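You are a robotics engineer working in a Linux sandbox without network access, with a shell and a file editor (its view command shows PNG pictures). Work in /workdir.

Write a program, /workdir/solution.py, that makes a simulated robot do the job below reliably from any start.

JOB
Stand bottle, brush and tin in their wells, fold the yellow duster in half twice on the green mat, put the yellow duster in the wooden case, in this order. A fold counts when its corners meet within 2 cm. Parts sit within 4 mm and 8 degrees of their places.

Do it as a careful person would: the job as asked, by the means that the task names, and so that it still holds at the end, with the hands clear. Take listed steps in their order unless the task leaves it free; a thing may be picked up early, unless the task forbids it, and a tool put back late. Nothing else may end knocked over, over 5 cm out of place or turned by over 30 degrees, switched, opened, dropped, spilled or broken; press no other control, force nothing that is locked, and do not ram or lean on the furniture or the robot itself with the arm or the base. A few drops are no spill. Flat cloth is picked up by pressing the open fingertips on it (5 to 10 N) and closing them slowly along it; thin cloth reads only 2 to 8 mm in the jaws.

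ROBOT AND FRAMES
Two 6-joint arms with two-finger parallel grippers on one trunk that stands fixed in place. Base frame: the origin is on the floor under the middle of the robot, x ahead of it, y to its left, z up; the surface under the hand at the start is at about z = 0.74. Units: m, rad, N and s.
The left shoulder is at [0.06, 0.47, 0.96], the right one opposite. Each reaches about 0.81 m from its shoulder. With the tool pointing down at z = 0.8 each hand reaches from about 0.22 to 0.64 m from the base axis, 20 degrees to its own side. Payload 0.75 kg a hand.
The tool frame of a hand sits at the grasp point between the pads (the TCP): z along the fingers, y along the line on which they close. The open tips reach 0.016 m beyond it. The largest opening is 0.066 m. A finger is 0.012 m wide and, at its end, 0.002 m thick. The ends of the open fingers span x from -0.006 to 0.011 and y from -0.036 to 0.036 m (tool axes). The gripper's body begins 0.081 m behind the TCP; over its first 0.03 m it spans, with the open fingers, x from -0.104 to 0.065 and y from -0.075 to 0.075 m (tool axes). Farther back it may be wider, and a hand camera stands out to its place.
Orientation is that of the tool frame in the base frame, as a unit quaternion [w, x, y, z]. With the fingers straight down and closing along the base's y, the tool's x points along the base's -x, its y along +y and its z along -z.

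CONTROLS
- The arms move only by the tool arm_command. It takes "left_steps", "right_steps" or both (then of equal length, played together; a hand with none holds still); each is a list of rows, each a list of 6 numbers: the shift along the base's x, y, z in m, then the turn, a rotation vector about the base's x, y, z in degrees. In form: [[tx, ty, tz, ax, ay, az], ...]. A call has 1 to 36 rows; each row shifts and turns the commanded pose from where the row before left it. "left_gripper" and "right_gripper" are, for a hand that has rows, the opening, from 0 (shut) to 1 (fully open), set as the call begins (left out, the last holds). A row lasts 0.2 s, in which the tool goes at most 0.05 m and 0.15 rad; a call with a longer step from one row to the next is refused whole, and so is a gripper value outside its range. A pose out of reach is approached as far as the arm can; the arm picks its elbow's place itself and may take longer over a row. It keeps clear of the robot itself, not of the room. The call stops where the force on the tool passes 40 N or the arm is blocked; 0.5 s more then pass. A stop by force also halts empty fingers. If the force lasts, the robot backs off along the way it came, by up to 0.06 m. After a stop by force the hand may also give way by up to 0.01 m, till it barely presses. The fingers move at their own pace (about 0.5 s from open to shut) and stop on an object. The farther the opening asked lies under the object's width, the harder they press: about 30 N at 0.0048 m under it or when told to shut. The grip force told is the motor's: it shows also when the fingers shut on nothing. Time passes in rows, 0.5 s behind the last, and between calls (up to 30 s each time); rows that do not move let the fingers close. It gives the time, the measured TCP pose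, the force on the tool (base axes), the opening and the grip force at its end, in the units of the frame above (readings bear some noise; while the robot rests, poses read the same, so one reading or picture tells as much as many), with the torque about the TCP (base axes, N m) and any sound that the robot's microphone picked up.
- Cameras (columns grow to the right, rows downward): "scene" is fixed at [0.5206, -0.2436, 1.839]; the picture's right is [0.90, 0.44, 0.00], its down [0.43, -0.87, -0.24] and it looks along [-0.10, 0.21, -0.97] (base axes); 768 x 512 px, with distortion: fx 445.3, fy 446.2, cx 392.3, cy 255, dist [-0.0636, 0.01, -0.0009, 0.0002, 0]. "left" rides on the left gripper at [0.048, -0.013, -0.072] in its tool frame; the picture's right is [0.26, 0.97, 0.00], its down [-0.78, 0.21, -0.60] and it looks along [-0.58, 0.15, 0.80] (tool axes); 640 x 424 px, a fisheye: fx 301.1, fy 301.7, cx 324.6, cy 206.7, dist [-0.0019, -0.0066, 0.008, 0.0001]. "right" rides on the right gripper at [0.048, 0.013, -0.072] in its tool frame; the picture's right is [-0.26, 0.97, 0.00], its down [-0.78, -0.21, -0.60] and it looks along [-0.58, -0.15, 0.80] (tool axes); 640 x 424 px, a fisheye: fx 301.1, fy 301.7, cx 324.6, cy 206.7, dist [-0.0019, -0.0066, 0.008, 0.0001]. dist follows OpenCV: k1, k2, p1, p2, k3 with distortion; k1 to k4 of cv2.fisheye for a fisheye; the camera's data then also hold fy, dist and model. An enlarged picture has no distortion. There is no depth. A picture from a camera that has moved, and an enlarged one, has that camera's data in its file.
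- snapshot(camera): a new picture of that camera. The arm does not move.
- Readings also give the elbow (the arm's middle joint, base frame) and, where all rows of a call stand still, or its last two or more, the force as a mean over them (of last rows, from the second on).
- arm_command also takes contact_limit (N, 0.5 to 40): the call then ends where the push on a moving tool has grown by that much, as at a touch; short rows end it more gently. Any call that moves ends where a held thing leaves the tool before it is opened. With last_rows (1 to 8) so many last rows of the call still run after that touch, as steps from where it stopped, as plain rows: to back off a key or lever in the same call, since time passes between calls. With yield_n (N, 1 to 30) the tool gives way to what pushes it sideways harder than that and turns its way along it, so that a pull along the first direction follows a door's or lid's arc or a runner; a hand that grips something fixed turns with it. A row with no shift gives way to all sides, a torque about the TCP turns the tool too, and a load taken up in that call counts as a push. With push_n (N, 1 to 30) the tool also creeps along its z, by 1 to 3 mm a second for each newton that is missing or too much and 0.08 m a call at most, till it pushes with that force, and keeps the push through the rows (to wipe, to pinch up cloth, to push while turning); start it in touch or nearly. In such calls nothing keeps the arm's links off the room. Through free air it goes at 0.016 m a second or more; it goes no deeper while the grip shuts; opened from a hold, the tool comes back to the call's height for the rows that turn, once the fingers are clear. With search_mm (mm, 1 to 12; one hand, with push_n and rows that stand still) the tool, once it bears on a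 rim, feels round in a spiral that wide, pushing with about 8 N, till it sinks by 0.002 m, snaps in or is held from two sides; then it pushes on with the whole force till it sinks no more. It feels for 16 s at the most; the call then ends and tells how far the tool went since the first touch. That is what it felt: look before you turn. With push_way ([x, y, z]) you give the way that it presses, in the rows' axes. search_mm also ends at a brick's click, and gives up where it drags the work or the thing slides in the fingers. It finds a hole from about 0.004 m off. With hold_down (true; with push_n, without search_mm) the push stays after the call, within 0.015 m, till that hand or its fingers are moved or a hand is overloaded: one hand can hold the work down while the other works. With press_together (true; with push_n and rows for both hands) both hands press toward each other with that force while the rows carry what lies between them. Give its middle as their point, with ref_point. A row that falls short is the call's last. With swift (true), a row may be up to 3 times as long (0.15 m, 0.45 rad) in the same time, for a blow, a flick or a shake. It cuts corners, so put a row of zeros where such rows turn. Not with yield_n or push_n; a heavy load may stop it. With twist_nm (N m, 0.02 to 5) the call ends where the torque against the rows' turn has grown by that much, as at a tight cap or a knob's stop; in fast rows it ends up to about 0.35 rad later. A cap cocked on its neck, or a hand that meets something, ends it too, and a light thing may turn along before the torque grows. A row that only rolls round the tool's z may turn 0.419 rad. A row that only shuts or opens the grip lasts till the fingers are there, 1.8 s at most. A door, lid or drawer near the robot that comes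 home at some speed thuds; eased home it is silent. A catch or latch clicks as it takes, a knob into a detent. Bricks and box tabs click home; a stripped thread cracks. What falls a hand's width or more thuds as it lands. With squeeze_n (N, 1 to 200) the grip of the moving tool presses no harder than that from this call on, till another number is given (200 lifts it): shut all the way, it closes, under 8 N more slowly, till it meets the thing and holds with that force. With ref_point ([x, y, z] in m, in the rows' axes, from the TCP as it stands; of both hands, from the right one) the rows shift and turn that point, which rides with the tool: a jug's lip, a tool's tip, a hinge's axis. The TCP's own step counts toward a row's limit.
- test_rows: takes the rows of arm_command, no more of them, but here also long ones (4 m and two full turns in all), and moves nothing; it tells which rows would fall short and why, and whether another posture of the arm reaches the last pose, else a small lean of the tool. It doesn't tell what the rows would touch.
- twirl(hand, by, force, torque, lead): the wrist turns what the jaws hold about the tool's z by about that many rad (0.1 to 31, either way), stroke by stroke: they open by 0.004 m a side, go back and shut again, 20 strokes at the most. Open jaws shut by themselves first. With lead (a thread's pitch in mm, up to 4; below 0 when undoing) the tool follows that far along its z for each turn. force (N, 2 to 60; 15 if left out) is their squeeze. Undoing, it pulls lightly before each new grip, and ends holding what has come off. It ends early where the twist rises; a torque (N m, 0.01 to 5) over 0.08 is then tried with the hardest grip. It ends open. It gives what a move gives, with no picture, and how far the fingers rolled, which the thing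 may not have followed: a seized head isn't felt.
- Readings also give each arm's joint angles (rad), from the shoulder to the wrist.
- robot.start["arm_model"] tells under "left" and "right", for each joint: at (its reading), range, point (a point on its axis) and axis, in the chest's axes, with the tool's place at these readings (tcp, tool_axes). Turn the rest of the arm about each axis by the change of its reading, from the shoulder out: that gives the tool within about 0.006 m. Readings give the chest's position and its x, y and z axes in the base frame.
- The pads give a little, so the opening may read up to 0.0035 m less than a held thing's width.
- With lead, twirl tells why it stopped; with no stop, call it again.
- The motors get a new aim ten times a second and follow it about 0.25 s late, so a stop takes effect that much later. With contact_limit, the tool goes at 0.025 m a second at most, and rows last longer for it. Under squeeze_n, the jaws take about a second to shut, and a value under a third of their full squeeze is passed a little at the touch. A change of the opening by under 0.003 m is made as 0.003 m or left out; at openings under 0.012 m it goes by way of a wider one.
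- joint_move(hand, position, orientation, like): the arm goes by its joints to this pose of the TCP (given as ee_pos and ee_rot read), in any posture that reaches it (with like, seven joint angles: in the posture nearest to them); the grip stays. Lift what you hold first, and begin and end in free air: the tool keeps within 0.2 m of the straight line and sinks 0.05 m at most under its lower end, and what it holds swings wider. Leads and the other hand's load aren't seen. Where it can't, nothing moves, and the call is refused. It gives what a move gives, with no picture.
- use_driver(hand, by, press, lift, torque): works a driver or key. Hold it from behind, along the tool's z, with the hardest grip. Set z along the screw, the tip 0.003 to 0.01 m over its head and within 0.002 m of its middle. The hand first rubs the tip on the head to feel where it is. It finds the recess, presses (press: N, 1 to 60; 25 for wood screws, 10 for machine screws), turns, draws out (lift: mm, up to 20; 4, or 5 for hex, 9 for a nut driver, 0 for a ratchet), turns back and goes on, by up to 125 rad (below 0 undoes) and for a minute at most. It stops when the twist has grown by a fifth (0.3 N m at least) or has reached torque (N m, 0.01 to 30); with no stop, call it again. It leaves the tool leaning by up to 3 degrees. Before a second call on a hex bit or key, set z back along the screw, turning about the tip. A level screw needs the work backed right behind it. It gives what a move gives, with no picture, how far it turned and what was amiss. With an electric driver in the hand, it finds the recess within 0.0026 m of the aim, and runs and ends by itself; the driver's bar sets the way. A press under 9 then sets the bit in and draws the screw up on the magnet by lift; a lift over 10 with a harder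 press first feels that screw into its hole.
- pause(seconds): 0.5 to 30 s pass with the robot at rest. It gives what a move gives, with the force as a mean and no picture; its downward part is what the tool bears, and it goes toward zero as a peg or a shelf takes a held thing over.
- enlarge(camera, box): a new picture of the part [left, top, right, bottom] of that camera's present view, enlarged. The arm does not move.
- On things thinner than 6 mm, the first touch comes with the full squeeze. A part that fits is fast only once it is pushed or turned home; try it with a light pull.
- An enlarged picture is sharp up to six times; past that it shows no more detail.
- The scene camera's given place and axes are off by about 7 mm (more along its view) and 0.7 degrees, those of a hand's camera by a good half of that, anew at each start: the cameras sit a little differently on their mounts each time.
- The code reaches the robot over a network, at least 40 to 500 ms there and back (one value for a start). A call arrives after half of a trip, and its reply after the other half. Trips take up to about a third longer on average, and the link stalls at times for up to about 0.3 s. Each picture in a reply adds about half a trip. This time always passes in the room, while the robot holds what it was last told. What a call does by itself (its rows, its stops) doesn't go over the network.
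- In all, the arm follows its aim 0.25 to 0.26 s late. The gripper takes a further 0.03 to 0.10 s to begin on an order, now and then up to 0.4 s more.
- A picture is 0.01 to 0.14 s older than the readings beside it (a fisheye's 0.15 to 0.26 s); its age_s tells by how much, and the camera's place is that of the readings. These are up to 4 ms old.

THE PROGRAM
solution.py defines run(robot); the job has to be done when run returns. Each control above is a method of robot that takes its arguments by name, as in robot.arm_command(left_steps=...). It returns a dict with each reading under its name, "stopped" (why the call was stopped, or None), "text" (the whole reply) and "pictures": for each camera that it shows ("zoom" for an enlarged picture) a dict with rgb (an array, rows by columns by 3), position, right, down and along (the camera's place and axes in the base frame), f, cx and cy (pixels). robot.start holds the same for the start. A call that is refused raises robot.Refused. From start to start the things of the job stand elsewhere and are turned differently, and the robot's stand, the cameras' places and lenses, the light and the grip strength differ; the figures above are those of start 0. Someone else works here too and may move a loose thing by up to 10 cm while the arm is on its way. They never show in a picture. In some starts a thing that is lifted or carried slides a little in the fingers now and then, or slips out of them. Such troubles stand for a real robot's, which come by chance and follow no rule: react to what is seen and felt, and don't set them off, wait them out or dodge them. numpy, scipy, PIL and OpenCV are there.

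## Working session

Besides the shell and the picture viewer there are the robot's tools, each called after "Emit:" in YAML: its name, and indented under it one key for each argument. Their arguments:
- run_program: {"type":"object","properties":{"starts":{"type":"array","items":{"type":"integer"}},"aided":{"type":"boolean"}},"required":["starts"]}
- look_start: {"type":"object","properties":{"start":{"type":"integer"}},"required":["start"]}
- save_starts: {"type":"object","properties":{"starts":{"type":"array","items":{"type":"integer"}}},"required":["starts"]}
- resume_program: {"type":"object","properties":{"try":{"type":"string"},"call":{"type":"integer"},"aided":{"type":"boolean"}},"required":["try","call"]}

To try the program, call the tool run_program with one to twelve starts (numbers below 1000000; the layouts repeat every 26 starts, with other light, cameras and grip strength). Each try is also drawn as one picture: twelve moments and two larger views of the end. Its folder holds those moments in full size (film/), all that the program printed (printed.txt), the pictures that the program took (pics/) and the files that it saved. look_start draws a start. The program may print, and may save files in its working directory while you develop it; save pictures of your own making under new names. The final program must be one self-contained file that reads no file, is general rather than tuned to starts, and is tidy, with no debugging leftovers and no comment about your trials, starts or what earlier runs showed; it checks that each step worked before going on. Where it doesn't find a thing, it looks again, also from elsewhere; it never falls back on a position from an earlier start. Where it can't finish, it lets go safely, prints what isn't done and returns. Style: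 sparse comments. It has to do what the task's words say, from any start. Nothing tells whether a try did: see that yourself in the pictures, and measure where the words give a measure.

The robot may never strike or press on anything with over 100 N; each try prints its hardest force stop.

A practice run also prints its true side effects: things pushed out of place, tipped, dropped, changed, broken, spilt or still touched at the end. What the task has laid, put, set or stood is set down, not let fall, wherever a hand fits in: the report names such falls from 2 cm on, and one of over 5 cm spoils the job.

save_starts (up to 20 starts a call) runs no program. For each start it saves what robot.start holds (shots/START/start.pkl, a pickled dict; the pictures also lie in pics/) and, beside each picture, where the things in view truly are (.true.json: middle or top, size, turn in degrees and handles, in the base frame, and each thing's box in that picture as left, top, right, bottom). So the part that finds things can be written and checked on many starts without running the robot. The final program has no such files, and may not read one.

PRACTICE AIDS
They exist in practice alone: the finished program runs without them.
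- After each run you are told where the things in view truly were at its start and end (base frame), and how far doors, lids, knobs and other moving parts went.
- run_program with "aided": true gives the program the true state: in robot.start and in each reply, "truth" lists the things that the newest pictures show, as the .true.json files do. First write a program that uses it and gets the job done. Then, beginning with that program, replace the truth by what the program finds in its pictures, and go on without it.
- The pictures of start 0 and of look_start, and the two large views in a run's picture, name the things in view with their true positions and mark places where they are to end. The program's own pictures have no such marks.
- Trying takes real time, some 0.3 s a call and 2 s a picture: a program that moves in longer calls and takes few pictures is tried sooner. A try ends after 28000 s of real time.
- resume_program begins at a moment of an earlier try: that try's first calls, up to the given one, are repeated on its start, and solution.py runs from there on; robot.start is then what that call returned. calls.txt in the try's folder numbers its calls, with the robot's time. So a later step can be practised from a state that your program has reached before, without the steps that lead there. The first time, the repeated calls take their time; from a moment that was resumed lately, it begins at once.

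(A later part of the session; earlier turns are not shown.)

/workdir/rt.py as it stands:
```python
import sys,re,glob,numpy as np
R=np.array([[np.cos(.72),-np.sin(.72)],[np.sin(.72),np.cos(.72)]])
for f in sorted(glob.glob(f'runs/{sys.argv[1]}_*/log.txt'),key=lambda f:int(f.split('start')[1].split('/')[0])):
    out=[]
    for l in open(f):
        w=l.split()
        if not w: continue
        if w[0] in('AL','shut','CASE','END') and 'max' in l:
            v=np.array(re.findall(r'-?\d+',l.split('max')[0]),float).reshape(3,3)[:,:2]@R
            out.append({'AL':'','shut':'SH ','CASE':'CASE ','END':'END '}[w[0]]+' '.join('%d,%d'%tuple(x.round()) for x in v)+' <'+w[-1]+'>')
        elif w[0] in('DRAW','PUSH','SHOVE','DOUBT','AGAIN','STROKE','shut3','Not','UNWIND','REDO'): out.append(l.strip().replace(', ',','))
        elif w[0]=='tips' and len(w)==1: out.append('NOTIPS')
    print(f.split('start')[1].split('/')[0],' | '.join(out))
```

```bash
cd /workdir; python3 rt.py 149; echo; for s in 260 274; do echo == $s; cat runs/149_start$s/log.txt | cut -c1-220 | head -150; done
```

```text
256 0,3 2,-3 -1,-4 <8/8> | REDO 22 0.12 | shut3 2.3 | SH 2,1 -4,-2 -5,-5 <9/10> | 1,0 -13,7 -13,6 <15/16> | DRAW x 16 0.01 | 1,1 -10,-1 -10,-5 <11/16> | END 1,1 -10,1 -9,-4 <11/15>
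258 10,-11 7,-4 -4,-11 <15/15> | REDO 22 0.01 | shut3 1.9 | SH 11,-11 7,-2 -4,-10 <15/16> | 10,-13 6,-5 -8,0 <22/22> | DRAW x 26 0.04 | 12,-16 13,-13 5,-15 <21/24> | END 14,-16 14,-12 5,-15 <21/23>
260 1,-13 6,4 13,-2 <18/18> | REDO 30 0.25 | shut3 2.5 | SH 0,-14 3,3 6,0 <17/18> | -4,-21 -2,-2 0,5 <26/26> | DRAW x 19 0.13 | 20,-20 21,-13 26,-4 <28/41> | DRAW x 26 -0.08 | 18,-29 21,-20 29,-7 <34/46> | DRAW y 26 -0.02 | 17,-26 20,-18 27,-4 <31/43> | DRAW x 26 0.19 | 15,-34 20,-26 27,-7 <38/51> | END 7,-36 13,-27 25,-13 <37/50>
261 -4,-6 0,-3 4,-1 <9/10> | REDO 22 0.18 | shut3 3.0 | SH -2,-9 0,-6 4,-3 <9/9> | -9,-7 -7,1 -3,17 <24/24> | DRAW x 16 0.12 | -6,-3 -7,3 1,11 <15/15> | END -6,-2 -6,4 2,10 <14/14>
263 1,1 -10,-4 -15,-9 <19/19> | DRAW y 19 -0.00 | 0,0 -11,-5 -12,-5 <13/16> | REDO 22 0.00 | shut3 7.2 | SH 2,-3 -14,-4 -16,0 <19/19> | 0,5 -23,12 -22,16 <27/28> | DRAW x 26 0.05 | 3,11 -18,12 -14,4 <21/22> | DRAW y 12 0.01 | 4,9 -16,17 -11,12 <23/24> | DRAW x 17 0.06 | 6,7 -10,8 -6,-1 <16/17> | END 5,6 -11,7 -6,-3 <16/17>
265 -2,3 0,-5 -4,-6 <9/10> | REDO 22 0.12 | shut3 2.2 | SH -4,2 -9,-7 -12,-3 <12/13> | -3,6 -11,1 -11,16 <20/20> | DRAW x 26 0.15 | -3,6 -11,-1 -7,2 <11/12> | END -1,6 -10,-1 -7,3 <11/12>
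266 -3,17 1,-10 -3,-2 <26/26> | DRAW y 12 -0.04 | 0,18 4,-6 -1,5 <25/26> | DRAW x 12 0.08 | 1,15 6,-12 0,-4 <27/27> | DRAW y 12 -0.04 | 4,18 9,-8 3,11 <26/27> | DRAW x 14 0.10 | 5,13 8,-15 3,0 <28/28> | REDO 22 0.09 | shut3 5.1 | SH 3,9 5,-15 -2,1 <25/25> | 1,12 -6,-8 -10,9 <22/23> | DRAW x 12 0.08 | 2,11 -4,-11 -8,-1 <23/24> | DRAW y 13 -0.02 | 2,10 -4,-11 -8,7 <21/21> | DRAW x 13 0.09 | 1,11 -3,-12 -4,0 <24/24> | DRAW y 12 -0.02 | 2,10 -3,-11 -2,3 <21/21> | END 2,10 -3,-11 -2,3 <21/21>
269 3,-1 6,-2 4,-9 <10/11> | REDO 22 0.12 | shut3 2.9 | SH 4,0 7,-3 5,-5 <7/9> | 2,2 -1,6 0,6 <6/9> | END 2,2 0,6 0,5 <6/9>
272 3,-8 11,11 16,9 <21/21> | REDO 30 0.28 | shut3 2.5 | SH 3,-8 7,9 11,9 <19/19> | -1,-4 3,14 8,18 <24/24> | DRAW x 12 0.09 | 0,-1 5,12 13,13 <19/19> | END 0,-1 9,11 16,10 <20/20>
274 -2,-1 3,-7 3,-1 <8/12> | REDO 22 0.20 | shut3 2.7 | SH -1,-2 1,-9 2,-4 <9/13> | -4,0 -6,2 -1,17 <17/18> | DRAW x 16 0.11 | 2,-7 -1,-9 8,4 <15/16> | END 0,-7 -3,-8 7,3 <15/16>
277 -1,6 6,-7 6,-9 <16/16> | REDO 22 0.15 | shut3 3.2 | SH 0,6 3,-6 3,-9 <14/14> | -2,6 -2,3 -2,11 <11/12> | END 0,6 -2,4 -1,11 <11/12>
279 -5,5 2,-2 0,8 <10/12> | REDO 22 0.24 | shut3 2.7 | SH -5,-1 -1,-7 -2,2 <9/14> | -8,-3 -7,-2 -8,8 <11/13> | END -8,-2 -8,-1 -6,9 <11/14>

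== 260
survey 5
survey 5
case 0 0.97 771 [0, 0] -0.2
wall 0.85 [2, 1, 1] [43, 102]
case 0 0.94 752 [4, -1] 1.7
bottle 1.2/0  
shut 30.9 [-2, -1, -4]
carried 59 30.9
[1, 2, -22] [6, 13, 13, 13, 13] > [-1, 0, 1] 0/0 0.5/0.7/49 T[-1, 0, 0]/0
well 0.68 [1, 0, -5] 0 T[-1, 1, 0]/0
brush 0.8/0  
shut 29.2 [1, 0, -2]
carried 40 29.2
[-1, 3, -31] [-2, -1, 7, 9, 9] > [6, 0, 10] 1/-0 0.4/0.7/82 T[0, -20, -14]/24
 > [4, 0, 24] 2/-0 0.5/0.3/21 T[-1, -26, -17]/30
 > [2, 1, 26] 1/-0 0.5/0.3/20 T[-1, -30, -19]/34
OFFSET [-12, 3, -22]
STOP row 11 (left hand): the force on the tool passed its limit at 40 N (the reading
[-5, 1, -22] [1, 1, 1, 1, 1, 1, 1] > [0, -2, 21] 1/-0 0.3/0.5/22 T[-1, -27, -34]/36
 > [5, 2, 21] 1/0 0.3/0.3/19 T[-4, -23, -34]/35
 > [3, 3, 21] 1/0 0.4/0.3/18 T[-4, -25, -33]/35
[-4, -1, -21] [5, 5, 6, 6, 6, 6, 6] > [8, 0, 20] 1/0 0.3/0.3/19 T[1, -21, -33]/32
 > [4, 2, 21] 1/1 0.2/0.3/19 T[-2, -25, -33]/32
 > [4, 2, 21] 1/1 0.4/0.3/19 T[-2, -27, -33]/32
carried 60 29.2
case 0 0.98 681 [-3, 4] 2.2
brush 0.8/0  
see 0.44 [0, 2, 0]
see 0.37 [-5, 0, -1]
case 0 0.98 689 [0, 0] 2.2
upset [400, 284] [('0.77', 0), ('0.19', 90), ('0.15', 90), ('0.15', 90)]
found brush 0 [400, 287]
brush 0.8/0  
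shut 29.2 [2, 0, -1]
carried 99 29.2
[0, -1, -18] [4, 10, 15, 15, 15] > [0, 0, -1] 0/-0 0.8/0.8/136 T[0, 0, 0]/0
well 0.98 [1, -2, 0] 2 T[0, 0, 0]/0
tin 0.4/0  
shut 38.2 [0, 0, -1]
carried 59 38.2
[1, -2, -17] [6, 9, 12, 13, 16] > [-1, -2, 2] 1/0 1.0/1.0/82 T[-1, 3, -3]/1
well 0.98 [0, -2, -1] 3 T[-1, 3, 0]/0
wall 0.62 [-2, 4, 0] [11, 102]
case 0 0.80 376 [-2, -2] -0.9
duster 0 0.072 [252, 285, 252]
astride 0.00 0.34
astride 0.00 0.14
land ['1.6>-1.2 F6', '-1.1>-1.2 F16']
land ['-1.2>-1.1 F9']
STOP row 1 (right hand): the force on the tool passed its limit at 40 N (the reading
scoop ['-1:2.1', '-1:1.3']
at [[25, 3], [21, 0]]
blunt 1
blunt -0
below 0.028 0 -63 4
off [[1, -1, 3], [1, -1, -2]]
e1 [[9, 0, 7], [5, 11, 2]]
size [12, 4]
G True
astride 0.00 0.51
land ['2.2>-0.6 F8']
land ['-0.6>-0.6 F15']
scoop ['-1:2.1']
dep [23, 0]
up2 0.00
shift [-11, 6]
land ['4.0>2.9 F3']
land ['2.9>2.7 F6']
pin [2, 0, 0] [5.9, -8.5, 7.4]
AL [[9, -9, 1], [2, 7, 4], [11, 7, 4]] max 18/18
tips [14, 4] [14, 4] [14, 4]
size [7, 13]
MAT [[8, -10, 1], [2, 7, 4], [11, 6, 4]] max 18/18
REDO 30 0.25
land ['1.3>0.6 F4']
land ['0.6>-0.0 F6']
land ['-0.0>-0.1 F11']
sweep 38 40 z-0.4 in9 l-0.12 F14
sweep 33 34 z-0.1 in12 l-0.14 F13
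sweep 28 29 z-0.1 in15 l-0.17 F12
STOP row 3 (left hand): the held thing left the tool; the commanded pose is now the 
sweep 23 21 z0.1 in30 l-0.22 F1
sweep 18 17 z0.0 in31 l-0.28 F6
sweep 13 12 z2.7 in34 l-0.34 F1
sweep 8 8 z3.2 in34 l-0.34 F0
sweep 0 2 z3.0 in35 l-0.36 F4
shut3 2.5
shut [[9, -11, 2], [0, 4, 4], [4, 4, 4]] max 17/18
AL [[11, -18, 5], [0, -3, 1], [-3, 4, 3]] max 26/26
tips [-10, 20] [6, -3] [-10, 20]
DRAW x 19 0.13
land ['7.3>7.2 F14']
pin [2, -4, 0] [5.0, 8.3, 17.5]
AL [[28, -2, 29], [24, 4, 19], [22, 14, 10]] max 28/41
tips [-32, -26] [26, 20] [26, 20]
DRAW x 26 -0.08
land ['8.9>8.7 F26']
pin [0, -5, 0] [1.6, 3.0, 15.8]
AL [[33, -10, 31], [29, -1, 28], [26, 14, 27]] max 34/46
tips [-28, -37] [32, 2] [-24, 24]
DRAW y 26 -0.02
land ['9.1>9.2 F19']
pin [1, 0, 0] [-6.7, -0.1, 18.8]
AL [[30, -8, 30], [27, 0, 27], [23, 15, 26]] max 31/43
tips [-30, -34] [41, -46] [-22, 30]
DRAW x 26 0.19
land ['8.7>8.5 F21']
pin [0, -5, 0] [2.9, 5.1, 20.1]
AL [[34, -16, 34], [32, -6, 32], [25, 13, 27]] max 38/51
tips [-26, -29] [34, 4] [-58, 26]
in case 17568 [-66, -105] [62, 42]
wall 0.62 [3, 6, 4] [-36, 102]
case 0 0.96 386 [2, 5] 1.1
HOME [4, 6] 1.3
END [[29, -23, 34], [28, -12, 31], [27, 7, 27]] max 37/50
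in case 17031 [-65, -107] [62, 34]
Stopped: the duster's layers would not slide together. Not done: make the folded duster's corners meet within 2 cm.
== 274
survey 5
survey 5
case 0 0.79 529 [0, 0] 0.4
brush 1.4/0  
shut 29.0 [2, 0, 0]
carried 20 29.0
wall 0.80 [1, 1, 0] [-36, 102]
case 0 0.66 447 [0, -1] 1.6
bottle 1.2/0  
shut 30.7 [-2, -1, -4]
carried 58 30.7
[1, 1, -21] [-3, -3, -3, -3, -3, -3, -3] > [8, -2, 19] 2/0 0.3/0.6/88 T[-6, 6, -2]/15
 > [13, 0, 18] 2/-0 0.3/0.6/92 T[-10, 8, -2]/22
 > [18, 0, 17] 2/0 0.2/0.6/90 T[-13, 11, -2]/30
[-3, 5, -27] [-8, -5, -2, 0, 1, 2, 3] > [-7, 0, -1] 1/0 0.0/0.1/7 T[-13, 15, 7]/81
well 0.25 [-3, 1, -3] 9 T[-8, 12, 9]/87
brush 0.8/0  
see 0.06 [2, -2, 0]
case 0 0.66 374 [-19, 23] 9.4
upset [340, 310] [('0.82', 0), ('0.05', 90), ('0.04', 90), ('0.04', 90)]
found brush 0 [341, 310]
brush 0.8/0  
shut 29.0 [0, 0, -3]
carried 119 29.0
[4, -1, -18] [4, 6, 8, 10, 11] > [-1, 1, 6] 2/1 0.8/0.7/76 T[-1, -2, -4]/6
 > [1, 0, 0] 0/0 0.9/0.8/119 T[0, -1, 0]/1
well 1.00 [1, -2, 0] 2 T[0, 0, 0]/0
tin 0.3/0  
shut 38.2 [-1, 0, -3]
carried 99 38.2
[0, 0, -21] [10, 10, 11, 11, 11] > [-2, 0, 11] 11/-0 0.8/1.0/81 T[-1, -1, -10]/23
 > [-10, 1, 17] 5/0 0.7/0.9/70 T[4, -3, -13]/14
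 > [-14, 2, 15] 1/0 1.0/0.8/87 T[9, -9, -16]/2
[15, -12, -20] [8, 9, 10, 11, 18] > [-2, 1, 7] 4/0 0.9/1.0/57 T[1, -2, -7]/6
 > [-4, 1, 11] 1/0 0.9/1.0/60 T[2, -3, -11]/3
 > [-4, 1, 11] 1/0 0.9/1.0/83 T[2, -3, -11]/3
[1, -1, -22] [0, 4, 6, 6, 7, 2, 2] > [1, 0, 9] 11/-0 1.0/0.9/63 T[-4, 2, -11]/11
 > [12, 0, 17] 1/0 1.0/0.9/112 T[-9, 7, -19]/1
 > [7, -1, 13] 1/-0 1.0/1.0/111 T[-5, 4, -15]/1
OFFSET [1, 1, -29]
carried 20 37.5
case 0 0.73 296 [-16, 12] 8.5
tin 0.5/0  
shut 38.4 [1, -1, -2]
carried 59 38.2
[1, 0, -20] [5, 5, 13, 13, 13] > [1, 0, -1] 1/0 0.9/1.0/65 T[-3, 2, 0]/0
well 1.00 [1, 0, -2] 1 T[-2, 2, 0]/0
wall 0.76 [2, 1, 2] [43, 102]
case 0 0.61 273 [0, 1] -0.1
duster 0 0.074 [254, 290, 253]
astride 0.00 0.42
astride 0.00 0.06
land ['-0.2>-0.7 F3', '0.1>0.1 F19']
STOP row 1 (right hand): the force on the tool passed its limit at 40 N (the reading
scoop ['-3:1.5', '0:1.5']
at [[23, -2], [23, 1]]
blunt 1
blunt -0
below 0.028 0 -55 -5
off [[-2, 0, -1], [-2, 1, 3]]
e1 [[-3, -14, 11], [11, 11, 1]]
size [8, 2]
G True
astride 0.00 0.27
land ['-0.7>-2.8 F7']
land ['-2.8>-2.9 F13']
STOP row 1 (left hand): the force on the tool passed its limit at 40 N (the readings
scoop ['-3:2.1']
dep [22, 2]
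up2 0.00
shift [-16, 8]
land ['2.0>1.6 F4']
pin [0, 1, -1] [7.6, -10.5, 7.1]
AL [[-1, -2, 5], [7, -3, 10], [3, 1, 9]] max 8/12
tips [6, 0] [10, -4] [6, 0]
size [6, 3]
MAT [[-1, -2, 5], [7, -3, 10], [3, 1, 9]] max 8/12
REDO 22 0.20
land ['-0.5>-1.8 F5']
land ['-1.8>-1.9 F7']
sweep 30 30 z-1.9 in7 l-0.17 F14
sweep 24 25 z-1.9 in8 l-0.20 F15
sweep 19 17 z-1.7 in16 l-0.27 F15
sweep 13 12 z-1.4 in16 l-0.29 F7
sweep 8 7 z-1.7 in18 l-0.30 F13
sweep 0 3 z-0.4 in24 l-0.31 F6
shut3 2.7
shut [[1, -2, 5], [7, -6, 9], [4, -2, 9]] max 9/13
AL [[-3, -2, 7], [-6, -3, 11], [-12, 12, 8]] max 17/18
tips [-11, -6] [2, -18] [-9, -6]
DRAW x 16 0.11
land ['6.2>5.7 F11']
pin [0, -3, 0] [8.6, 3.7, 9.6]
AL [[6, -4, 5], [5, -7, 10], [3, 8, 6]] max 15/16
tips [4, -11] [8, -24] [4, -11]
in case 15908 [-83, -75] [41, 86]
wall 0.74 [2, 0, 3] [-20, 102]
case 0 0.72 253 [-1, -2] 1.7
HOME [6, 0] 1.3
END [[5, -5, 5], [3, -8, 10], [3, 7, 6]] max 15/16
in case 18202 [-111, -71] [38, 84]
```

```bash
cd /workdir; cat src/g_wells.py src/h_job.py
```

```text
# ---------------------------------------------------------------- the case and its wells

AREA = np.array([[0.17, -0.3, TABLE], [0.82, 0.66, TABLE]])
CASE_BOX = corners_of([0, 0, CASE_HIGH / 2], np.r_[CASE_HALF, CASE_HIGH / 2])
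INSERT_BOX = corners_of([WELL_X, 0, INSERT_TOP], [CASE_HALF[0] - WELL_X, CASE_HALF[1], 0])
HIGH, HOVER = TABLE + 0.165, INSERT_TOP - FLOOR + 0.006


class Slipped(Trouble):
    """A part has left the fingers."""


Plan = namedtuple("Plan", "ease place roll goal hand")


class Bench:
    """Where the case and the parts are, and how the left hand moves them."""

    def __init__(self, rig, case):
        self.rig, self.arm, self.case, self.parts = rig, rig.left, case, all_parts()
        self.cloth, self.opening = None, 0.0
        self.n = 0  #dev

    def solids(self, but=None):
        return case_solids(self.case) + [p.solid for p in self.parts if p is not but and p.pose is not None]

    def set_case(self, pose):
        self.case = Pose(at_height(pose.p, TABLE), rot_z(pose.yaw))
        for part in self.parts:
            if part.seated:
                part.pose = self.case @ part.well

    def fit_case(self, pic, guess, spread, held=None):
        filled = [part for part in self.parts if part.seated or part is held]
        for part in filled:
            cover(pic, part.hull(guess @ part.well) if part.seated else part.hull(part.pose))
        return fit_shape(pic, lambda eye: case_shape(eye, [p.name for p in filled if p.seated]), guess, spread, pic.hidden)

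    def look_into(self, case):
        self.rig.travel({self.arm: self.arm.reach(case @ [0.02, 0, 0.19], tool_axes(case.yaw, -0.2))},
                        grips={self.arm: FULL_OPEN}, rest=1)
        return self.arm.look()

    def see_case(self, guess=None):
        """Find the case again: from above, or with the hand's camera."""
        rig, guess = self.rig, guess or self.case
        for attempt in range(4):
            if attempt % 2:
                pic = self.look_into(guess)
            else:
                guess = find_case(rig) if attempt else guess
                rig.park()
                pic = rig.look(guess @ corners_of([0, 0, 0.015], [0.17, 0.145, 0.015]))
            for turn in (0, 0.25, -0.25):
                near = guess.nudged(np.r_[0, 0, 0, 0, 0, turn])
                for _ in range(3):
                    fit = self.fit_case(pic, near, np.hstack([np.diag(level_spread(0.012, 0.1)),
                                                              sway(pic, near, 0.002, 0.004) * (attempt % 2)]))
                    print('case', attempt, '%.2f' % fit.share, fit.count, mm(fit.pose.p - guess.p)[:2], '%.1f' % np.degrees(fit.pose.yaw))  #dev
                    if fit.share > 0.45 and fit.count > 80:
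                        return self.set_case(fit.pose)
                    near = Pose(at_height(fit.pose.p, TABLE), rot_z(fit.pose.yaw))
        raise Trouble("the case is not in sight")

    def floor(self, point):
        return TABLE + FLOOR * (Solid(self.case, CASE_HALF, 1).distance(point) <= 0)

    def locate(self, parts, upset=False, near=None):
        """Find loose parts. Those that may be upset are sought lying, too, and inside the case."""
        rig = self.rig
        for part in parts:
            part.pose = None
        for i, pic in enumerate(rig.lookouts(self.arm, near)):
            low, high = (np.maximum(pic.tool.p - 0.2, AREA[0]), np.minimum(pic.tool.p + 0.25, AREA[1])) if pic.tool else AREA
            closer = lambda point: pic if pic.tool else rig.look(corners_of(point + UP * 0.04, 0.08 if upset else 0.06))
            keep(pic, f'locate{i}')  #dev
            cover(pic, self.case @ (INSERT_BOX if upset else CASE_BOX))
            for part in sorted(self.parts, key=lambda part: part.pose is None):
                if part.pose is None:
                    part.pose = part.find(pic, low, high, closer, self.floor, upset)
                    (i or upset or not part.pose) and print('found', part.name, i, part.pose and mm(part.pose.p)[:2])  #dev
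                if part.pose is not None:
                    cover(pic, part.hull(part.pose))
            if all(part.pose is not None for part in parts):
                return
        missing = [part for part in parts if part.pose is None]
        if upset:
            raise Trouble("not found: " + ", ".join(part.name for part in missing))
        self.locate(missing, True)

    def ease(self, poses, width, solids):
        """Over 1 where the poses are well in reach and leave the hand room."""
        free = min(slack(inverse(self.arm.side, pose)) for pose in poses)
        return free - 1 if free < 0 else min(free / 0.15, room(poses, hand_points(width), solids) / 0.008, 1.5)

    def plan(self, part, goals):
        """One grasp that suits both the part's place and one of the goals."""
        solids, plans = self.solids(part), []
        places = [part.pose] if fallen(part.pose) else part.alike(part.pose)
        rolls = [0] if len(places) > 2 else [0, -0.18, 0.18, -0.36, 0.36]

        def worth(pose, way, width):
            ease = self.ease([pose + way * d for d in (0, 0.02, 0.05)], width, solids)
            return ease - 0.08 * abs(inverse(self.arm.side, pose)[5])

        for tilt, hand in part.grasps():
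            width = part.span(hand)
            start = max(((worth(pose, -pose.R[:, 2], width + 0.02) - 2 * abs(roll), place, roll) for place in places
                         for roll in rolls for pose in [rolled(place @ hand, roll)]), key=lambda option: option[0])
            end = max(((worth(goal @ hand, UP, width + 0.002), goal) for goal in goals), key=lambda option: option[0])
            low, high = sorted([start[0], end[0]])
            plans.append((low + 0.3 * high - 0.8 * abs(tilt), Plan(low, *start[1:], end[1], hand)))
        return max(plans, key=lambda plan: plan[0])[1]

    def sight(self, part, near, shift):
        """The resting part as the hand's camera sees it, or None."""
        pic = self.arm.look()
        fit, pose = part.spot(pic, near, shift, 8 * shift)
        self.n += 1; keep(pic, f'{part.name}{self.n:02d}_see', near=(near.p, near.R))  #dev
        (fit.share < .5 or norm(fit.pose.p - near.p) > .007) and print('see %.2f' % fit.share, mm(fit.pose.p - near.p, near.yaw))  #dev
        return pose if fit.share > 0.42 and fit.count >= 20 else None

    def take(self, part, plan):
        """Pick the part up. Returns the hand's pose on it, or None."""
        rig, arm, (_, place, roll, _, hand) = self.rig, self.arm, plan
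        width = part.span(hand)
        grasp = lambda: rolled(place @ hand, roll)
        back, opening = -grasp().R[:, 2], min(width + (0.018 if roll else 0.024), FULL_OPEN)
        clear = np.max((place @ part.points - grasp().p) @ back) + 0.029
        above = back * min(0.15, (HIGH - grasp().p[2]) / back[2])
        print(part.name, '%.1f/%.0f' % (plan.ease, np.degrees(np.arccos(back[2]))), roll or '', 'fallen' * int(fallen(place)))  #dev
        rig.travel({arm: Pose(at_height(grasp().p + above, HIGH), grasp().R)}, grips={arm: FULL_OPEN})
        arm.follow([grasp() + above], rest=1)
        rig.settle({arm: grasp() + above}, 0.015)
        seen = self.sight(part, place, 0.007)
        if seen is not None and norm(seen.p - place.p) < 0.025:
            place = Pose(at_height(seen.p, place.p[2]), seen.R)
            arm.follow([grasp() + back * (clear + 0.01)], 0.025, rest=1)
            seen = self.sight(part, place, 0.003)
        if seen is not None and norm(seen.p - place.p) < 0.015 and norm(arm.pose.p - arm.aim.p) < 0.015:
            place = seen
            arm.follow([grasp() + back * clear, grasp()], 0.012, grips={arm: opening}, rest=1)
            place = self.sight(part, place, 0.001) or place
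            rig.settle({arm: grasp()}, 0.003, 1)
            arm.grip(0, 5)
            print('shut %.1f' % (arm.width * 1e3), mm(arm.pose.p - grasp().p, place.yaw))  #dev
            if -0.005 < arm.width - width < 0.002:
                self.opening, shift = arm.width, place.inv() @ arm.pose.p - hand.p
                return hand + (shift - hand.R[:, 1] * (shift @ hand.R[:, 1]))
            arm.grip(opening, 3)
            arm.q = arm.joints
            arm.follow([arm.aim + back * clear], 0.015, free=False)
        self.rise()
        return None

    def glide(self, poses, step, **options):
        """Straight lines for the hand, which turns the way its joints allow."""
        arm, path = self.arm, []
        arm.rebase()
        start, q = arm.aim.p, arm.q
        for pose in poses:
            goal = inverse(arm.side, pose)
            n = int(max(norm(pose.p - start) / step, np.abs(goal - q).max() / 0.13)) + 1
            path += [inverse(arm.side, Pose(start + (pose.p - start) * t, forward(arm.side, q + (goal - q) * t).R))
                     for t in np.linspace(0, 1, n + 1)[1:]]
            start, q = pose.p, goal
        return self.rig.play({arm: path}, **options)

    def check_hold(self, part):
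        if self.arm.width < self.opening - 0.005:
            raise Slipped(f"the {part.name} slipped out of the hand")

    def carry(self, part, to, hand, least):
        """Bring the part over its goal on the lowest way that has room."""
        arm, start, end, solids = self.arm, self.arm.pose, to @ hand, self.solids(part)
        points = np.vstack([hand_points(self.opening), hand.inv() @ part.points])
        a, b = (inverse(arm.side, pose) for pose in (start, end))
        turned = forward(arm.side, (a + b) / 2).R
        ways = []
        for height in np.arange(least, 0.125, 0.02):
            z = max(start.p[2], end.p[2]) + height
            for aside in (0, 0.06, -0.06, 0.11, -0.11):
                via = (start.p + end.p) / 2 + np.cross(UP, unit(end.p - start.p)) * aside
                way = [Pose(at_height(p, z), R) for p, R in ((start.p, start.R), (via, turned), (end.p, end.R))]
                if slack(inverse(arm.side, way[1])) > 0.02 or not aside:
                    gap = room([p.toward(q, t) for p, q in zip(way, way[1:]) for t in np.linspace(0.1, 0.9, 9)], points, solids)
                    ways.append((min(gap, 0.013) - 0.05 * height - 0.005 * abs(aside), way))
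        way = max(ways, key=lambda option: option[0])[1]
        self.rig.lift([arm], way[0].p[2] - start.p[2], holding=True)
        self.check_hold(part)
        self.glide(way[1:], 0.025, holding=True, rest=1)
        print('carried', mm(way[0].p - start.p)[2], '%.1f' % (arm.width * 1e3))  #dev
        self.check_hold(part)

    def in_hand(self, part, pic, hand):
        """The hand's pose on the held part: between the jaws it can only slide and swivel."""
        pose, (x, y, z) = pic.tool @ hand.inv(), pic.tool.R.T
        turn = lambda axis: np.r_[np.cross(axis, pose.p - pic.tool.p), axis]
        spread = np.array([np.r_[x * 0.003, 0, 0, 0], np.r_[y * 0.0007, 0, 0, 0], np.r_[z * 0.004, 0, 0, 0],
                           turn(x) * 0.004, turn(y) * 0.1, turn(z) * 0.006]).T
        fit = part.fit(pic, pose, spread)
        self.share = fit.share  #dev
        return fit.pose.inv() @ pic.tool if fit.share > 0.45 else hand

    def release(self, part, hand, gap):
        arm = self.arm
        arm.grip(part.span(hand) + gap, 4)
        arm.q = arm.joints
        arm.follow([arm.aim + UP * 0.004, arm.aim + UP * 0.025], 0.008, free=False)
        beyond = max(0.01, -(hand.inv() @ part.points)[:, 2].min() + 0.014)
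        arm.follow([arm.aim - arm.aim.R[:, 2] * beyond], 0.02, grips={arm: FULL_OPEN}, rest=1)

    def rise(self):
        self.arm.follow([Pose(at_height(self.arm.aim.p, max(HIGH, self.arm.aim.p[2])), self.arm.aim.R)])

    def put_down(self, part, to, hand):
        arm = self.arm
        self.carry(part, to, hand, 0.02)
        part.pose = to
        hand = self.in_hand(part, arm.look(), hand)
        arm.follow([to @ hand + UP * 0.01, to @ hand - UP * 0.001], 0.008, holding=True, rest=1)
        self.check_hold(part)
        self.release(part, hand, 0.012)
        self.rise()

    def over_well(self, part, case, hand):
        """From one picture: the case, the hand's pose on the part, and the part's pose in its well."""
        self.check_hold(part)
        pic = self.arm.look()
        self.n += 1; keep(pic, f'{part.name}{self.n:02d}_over', case=(case.p, case.R), hand=(hand.p, hand.R))  #dev
        hand = self.in_hand(part, pic, hand)
        part.pose = pic.tool @ hand.inv()
        well = case @ part.well
        spread = np.hstack([sway(pic, case, 0.003, 0.006), np.diag(level_spread(0.003, 0.01))])
        spread[:3, -1] = 0.02 * np.cross(UP, case.p - well.p)
        spread[5, -1] = 0.02
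        fit = self.fit_case(pic, case, spread, part)
        self.info = '%.1f/%.1f/%d' % (self.share, fit.share, fit.count)  #dev
        case = fit.pose if fit.share > 0.4 and fit.count > 25 else case
        return case, hand, part.like(case @ part.well, part.pose)

    def corner_first(self, part, seat, hand, way):
        """Dip the tilted part's low corner into the well, walk it to the wall in light touches, and set it upright."""
        arm = self.arm

        def held(tilt, shift, depth):
            R = rot(np.cross(UP, way) * tilt) @ seat.R
            height = INSERT_TOP - FLOOR - depth - (part.points @ R.T)[:, 2].min()
            return Pose(seat.p + way * shift + UP * height, R) @ hand

        depth = -0.004
        self.depth = []  #dev
        arm.rebase()
        for shift in np.linspace(-0.005, 0.01, 7):
            deeper = np.clip(depth + 0.007, 0.008, 0.016)
            arm.follow([held(0.22, shift, depth - 0.0015), held(0.22, shift, deeper)], 0.004, free=False, holding=True)
            self.check_hold(part)
            gain = deeper + arm.aim.p[2] - arm.pose.p[2] - depth
            depth, arm.q = depth + gain, arm.joints
            self.depth.append(round(depth * 1e3))  #dev
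            if shift > 0.004 and (depth > 0.011 or depth > 0.008 and gain < 0.0005):
                break
        arm.follow([held(0.22, shift - 0.001, depth - 0.001), held(0.08, shift - 0.002, depth - 0.001),
                    held(0, shift - 0.004, depth), held(0, shift - 0.005, max(depth + 0.003, 0.014))],
                   0.003, free=False, holding=True, rest=1)

    def straight_in(self, part, seat, hand):
        """Set a part that has caught on the rim over the well, and push it down."""
        arm, height = self.arm, (seat.inv() @ part.pose).p[2]
        arm.q = arm.joints
        arm.follow([arm.aim + UP * 0.003, seat @ hand + UP * (height + 0.003), seat @ hand - UP * 0.001],
                   0.003, free=False, holding=True, rest=1)

    def insert(self, part, to, hand):
        """Stand the held part in its well; failing that, set it down beside the case for a new grasp."""
        arm = self.arm
        self.carry(part, to, hand, 0.035)
        case, hand, seat = self.over_well(part, self.case, hand)
        for way in (5, 3, 5):
            for _ in range(3):
                self.glide([seat @ hand + UP * HOVER], 0.01, holding=True, rest=1)
                case, hand, seat = self.over_well(part, case, hand)
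                if norm(seat.p + UP * HOVER - part.pose.p) < 0.005:
                    break
            t0 = mm(seat.p - part.pose.p),  #dev
            self.corner_first(part, seat, hand, flat(case.yaw + way * EIGHTH))
            for last in (False, False, True):
                case, hand, seat = self.over_well(part, case, hand)
                miss = seat.inv() @ part.pose
                print(*t0, self.depth, '>', mm(miss.p), '%.0f/%.0f' % (np.degrees(miss.lean), np.degrees(miss.yaw)), self.info, check(self, part)); t0, self.depth = (), ''  #dev
                if miss.p[2] < 0.0045 and miss.lean < 0.09:
                    self.release(part, hand, 0.005)
                    return self.check_well(part, case, 0.0)
                if not last:
                    self.straight_in(part, seat, hand)
            self.rig.lift([arm], 0.03, holding=True)
        goals = [Pose(self.free_spot(part, self.case), rot_z(yaw)) for yaw in YAWS]
        ease = lambda goal: self.ease([goal @ hand], part.width + 0.012, self.solids(part))
        self.put_down(part, max(goals, key=ease), hand)
        self.see_case()

    def check_well(self, part, case, height):
        """See whether the part, let go of at about that height, sits in its well or on the rim."""
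        pic = self.arm.look()
        self.rise()
        case = self.fit_case(pic, case, sway(pic, case, 0.003, 0.006)).pose
        seat = part.like(case @ part.well, part.pose)
        fit = part.fit(pic, seat + UP * height, [0.002, 0.002, 0.006, 0.06, 0.06, 0.03])
        miss = seat.inv() @ fit.pose
        self.n += 1; keep(pic, f'{part.name}{self.n:02d}_well'); print('well %.2f' % fit.share, mm(miss.p), '%.0f' % np.degrees(miss.lean), check(self, part))  #dev
        if fit.share > 0.55 and norm(miss.p[:2]) < 0.012:
            part.seated = miss.p[2] < 0.008 and miss.lean < 0.17
            part.pose = Pose(self.case @ part.well.p + miss.p @ seat.R.T, seat.R)
        else:
            part.seated, part.pose = height == 0, None
        self.set_case(self.case)

    def recover(self, part):
        """Find a part that has slipped."""
        arm = self.arm
        arm.grip(part.width + 0.008, 2)
        well = self.case @ part.well.p
        over_well = norm((arm.tip - well)[:2]) < 0.03
        arm.q = arm.joints
        arm.follow([Pose(at_height(arm.aim.p, max(arm.aim.p[2], well[2] + part.height + 0.045)), arm.aim.R)], 0.012, free=False)
        arm.grip(FULL_OPEN, 4)
        if over_well:
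            self.check_well(part, self.case, 0.007)
        else:
            self.rise()
            part.pose = None

    def choose(self, part, parking):
        """The next move of a part, and whether it ends in the well."""
        direct = None if parking or fallen(part.pose) else self.plan(part, part.alike(self.case @ part.well))
        if direct and direct.ease > 0:
            return direct, True
        spot, plans = self.free_spot(part, parking or self.case), []
        for R in [np.eye(3), ON_END, ON_END.T, part.pose.R] if fallen(part.pose) else [np.eye(3)]:
            plans.append(self.plan(part, [part.resting(rot_z(yaw) @ R, spot) for yaw in YAWS]))
            if plans[-1].ease > 0:
                break
        plan = max(plans, key=lambda plan: plan.ease)
        if direct and (direct.ease > plan.ease - 0.2 or norm(spot - part.pose.p) < 0.02):
            return direct, True
        return plan, False

    def handle(self, part, parking=None):
        """Stand the part in its well, or, where the case is to be parked, out of its way."""
        misses = 0
        for _ in range(14):
            if part.seated or parking and part not in self.in_the_way(parking):
                return
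            plan, to_well = self.choose(part, parking)
            hand = self.take(part, plan)
            misses = misses + 1 if hand is None else 0
            try:
                if hand is None:
                    part.pose = None
                else:
                    (self.insert if to_well else self.put_down)(part, plan.goal, hand)
            except Slipped:
                print('SLIPPED', check(self, part))  #dev
                self.recover(part)
            if part.pose is None:
                self.see_case()
                self.locate([part], True, plan.place.p if misses and misses % 2 == 0 else None)
        raise Trouble(f"the {part.name} could not be set in place")

    def swept(self, goal, points):
        return np.min([Solid(self.case.toward(goal, t), CASE_HALF, 1).distance(points) for t in np.linspace(0, 1, 12)], 0)

    def in_the_way(self, goal):
        gaps = [(part, *(self.swept(g, part.pose @ part.points).min() for g in (goal, self.case)))
                for part in self.parts if not part.seated]
        return [part for part, gap, now in gaps if gap < min(0.03, now - 0.004) or now < 0 or fallen(part.pose)]

    def working_place(self):
        """A place for the case with all wells in easy reach and few parts in the way."""
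        places = [Pose([x, y, TABLE]) for x in np.arange(0.36, self.case.p[0] + 0.02, 0.02)
                  for y in np.arange(self.case.p[1], 0.4, 0.02)]
        return min(places, key=lambda place: len(self.in_the_way(place)) + 2 * norm(place.p - self.case.p)
                   + 30 * max(0, norm((place @ self.parts[-1].well.p - SHOULDER[self.arm.side])[:2]) - 0.595))

    def free_spot(self, part, goal):
        spots = np.array([[x, y, TABLE] for x in np.arange(0.3, 0.56, 0.02) for y in np.arange(0.15, 0.6, 0.02)])
        gap = np.min([self.swept(goal, spots)] + [p.solid.distance(spots) for p in self.parts if p is not part], 0)
        strain = (np.abs(norm((spots - SHOULDER[self.arm.side])[:, :2]) - 0.41) - 0.11).clip(0)
        return spots[(norm(spots - part.pose.p) + 10 * (0.085 - gap).clip(0) + 2 * strain).argmin()]

    def slide(self, goal):
        """Slide the case along the table by its wall."""
        rig, arm = self.rig, self.arm
        way, opening, options = unit(goal.p - self.case.p), 0.02 if self.cloth else 0.03, []
        loose = [p.solid for p in self.parts if not p.seated]
        inside = [p.solid for p in self.parts if p.seated]
        soft = [Solid(self.case @ self.cloth.pose, self.cloth.half, self.cloth.height)] if self.cloth else []
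        for point, along, _ in zip(*rectangle(CASE_HALF - WALL / 2, 0.014, 0.015, 0.025)):
            for facing_way in (along, -along) if point[0] < INSERT_X - 0.02 else ():
                poses = [arm.reach(place @ point, tool_axes(place.yaw + heading(facing_way)))
                         for place in (self.case.toward(goal, t) for t in np.linspace(0, 1, 6))]
                ease = min(self.ease(poses, opening, loose), self.ease(poses[:1], opening, inside),
                           0.8 + 0.2 * self.ease(poses[:1], opening, soft))
                lever = abs(np.cross(self.case.R @ point, way)[2])
                lean = max(np.arccos(-pose.R[2, 2]) for pose in poses)
                options.append((min(ease, 1) - 6 * lever - 2 * lean - 0.05 * abs(inverse(arm.side, poses[0])[5]), poses))
        poses = max(options, key=lambda option: option[0])[1]
        rig.travel({arm: Pose(at_height(poses[0].p, HIGH), poses[0].R)}, grips={arm: FULL_OPEN})
        arm.follow([poses[0] + UP * 0.06], rest=1)
        pic = arm.look()
        fit = self.fit_case(pic, self.case, sway(pic, self.case, 0.005, 0.012))
        print('wall %.2f' % fit.share, mm((fit.pose @ self.case.inv() @ poses[0]).p - poses[0].p), mm(self.case.inv() @ poses[0].p)[:2])  #dev
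        if fit.share < 0.4:
            self.rise()
            return self.see_case()
        shift = fit.pose @ (self.case.inv() @ poses[0].p) - poses[0].p
        poses = [pose + shift * [1, 1, 0] for pose in poses]
        arm.follow([poses[0] + UP * 0.03, poses[0]], 0.015, grips={arm: opening}, rest=1)
        arm.grip(0, 4)
        if 0.002 < arm.width < 0.011:
            arm.follow(poses[1:], 0.012, free=False, rest=1)
            for _ in range(2):
                rig.nudge({arm: (poses[-1].p - arm.pose.p) * [1, 1, 0]})
        before, after = (Pose(pose.p * [1, 1, 0], rot_z(heading(pose.R[:, 1]))) for pose in (poses[0], arm.pose))
        arm.grip(0.02, 3)
        rig.lift([arm], 0.04)
        self.rise()
        self.see_case(after @ before.inv() @ self.case)

    def bring(self, goal, within, tries=3):
        """Slide the case to the goal, first clearing its way."""
        for _ in range(tries):
            gap = self.case.gap(goal)
            if norm(gap[:3]) + 0.12 * abs(gap[5]) < within:
                return
            for part in self.in_the_way(goal):
                self.handle(part, goal)
            self.slide(goal)
        if norm(self.case.p - goal.p) > 0.042:
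            raise Trouble("the case could not be slid along")


# ---------------------------------------------------------------- the job

PARKING = Pose([0.4, 0.52, TABLE])


def job(rig, todo):
    """Does the steps, and strikes each from the list when it is done."""
    bench = Bench(rig, Survey(rig, find_case(rig)).run())
    bench.see_case()
    home = bench.case
    bench.locate(bench.parts)
    bench.bring(bench.working_place(), 0.02)
    for part in bench.parts:
        bench.handle(part)
        todo.pop(0)

    bench.bring(PARKING, 0.02)
    duster = Duster(rig)
    edge, inward = duster.fold()
    todo.pop(0)
    duster.stow(edge, inward, bench.case)
    cloth = duster_in(bench.case, bench.look_into(bench.case))
    if cloth is not None:
        middle, size, degrees = cv2.minAreaRect(np.float32(cloth[:, :2]))
        bench.cloth = Solid(Pose([*middle, 0], rot_z(np.radians(degrees))), np.array(size) / 2 - 0.003, 0.02)

    bench.bring(home, 0.015)
    print('HOME', mm(bench.case.p - home.p)[:2], '%.1f' % np.degrees(bench.case.yaw - home.yaw)); rig.where = home.p; gaps(rig, 'END', home.yaw - np.pi / 2, ALL)  #dev
    todo.pop()
    rig.park()
    if duster_in(bench.case, rig.look(bench.case @ corners_of([0, 0, 0.015], [0.2, 0.17, 0.015]))) is None:
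        raise Trouble("the duster is not seen inside the case")
    todo.pop()
    if duster.spread > 0.022:
        todo.append("make the folded duster's corners meet within 2 cm")
        raise Trouble("the duster's layers would not slide together")


def run(robot):
    rig = Rig(robot)
    todo = [f"stand the {part.name} in its well" for part in all_parts()]
    todo += ["fold the duster twice", "put the duster in the case", "bring the case back to its place"]
    try:
        job(rig, todo)
    except (Trouble, robot.Refused) as trouble:
        rig.let_go()
        rig.park()
        print(f"Stopped: {trouble}. Not done: {'; '.join(todo)}.")
```

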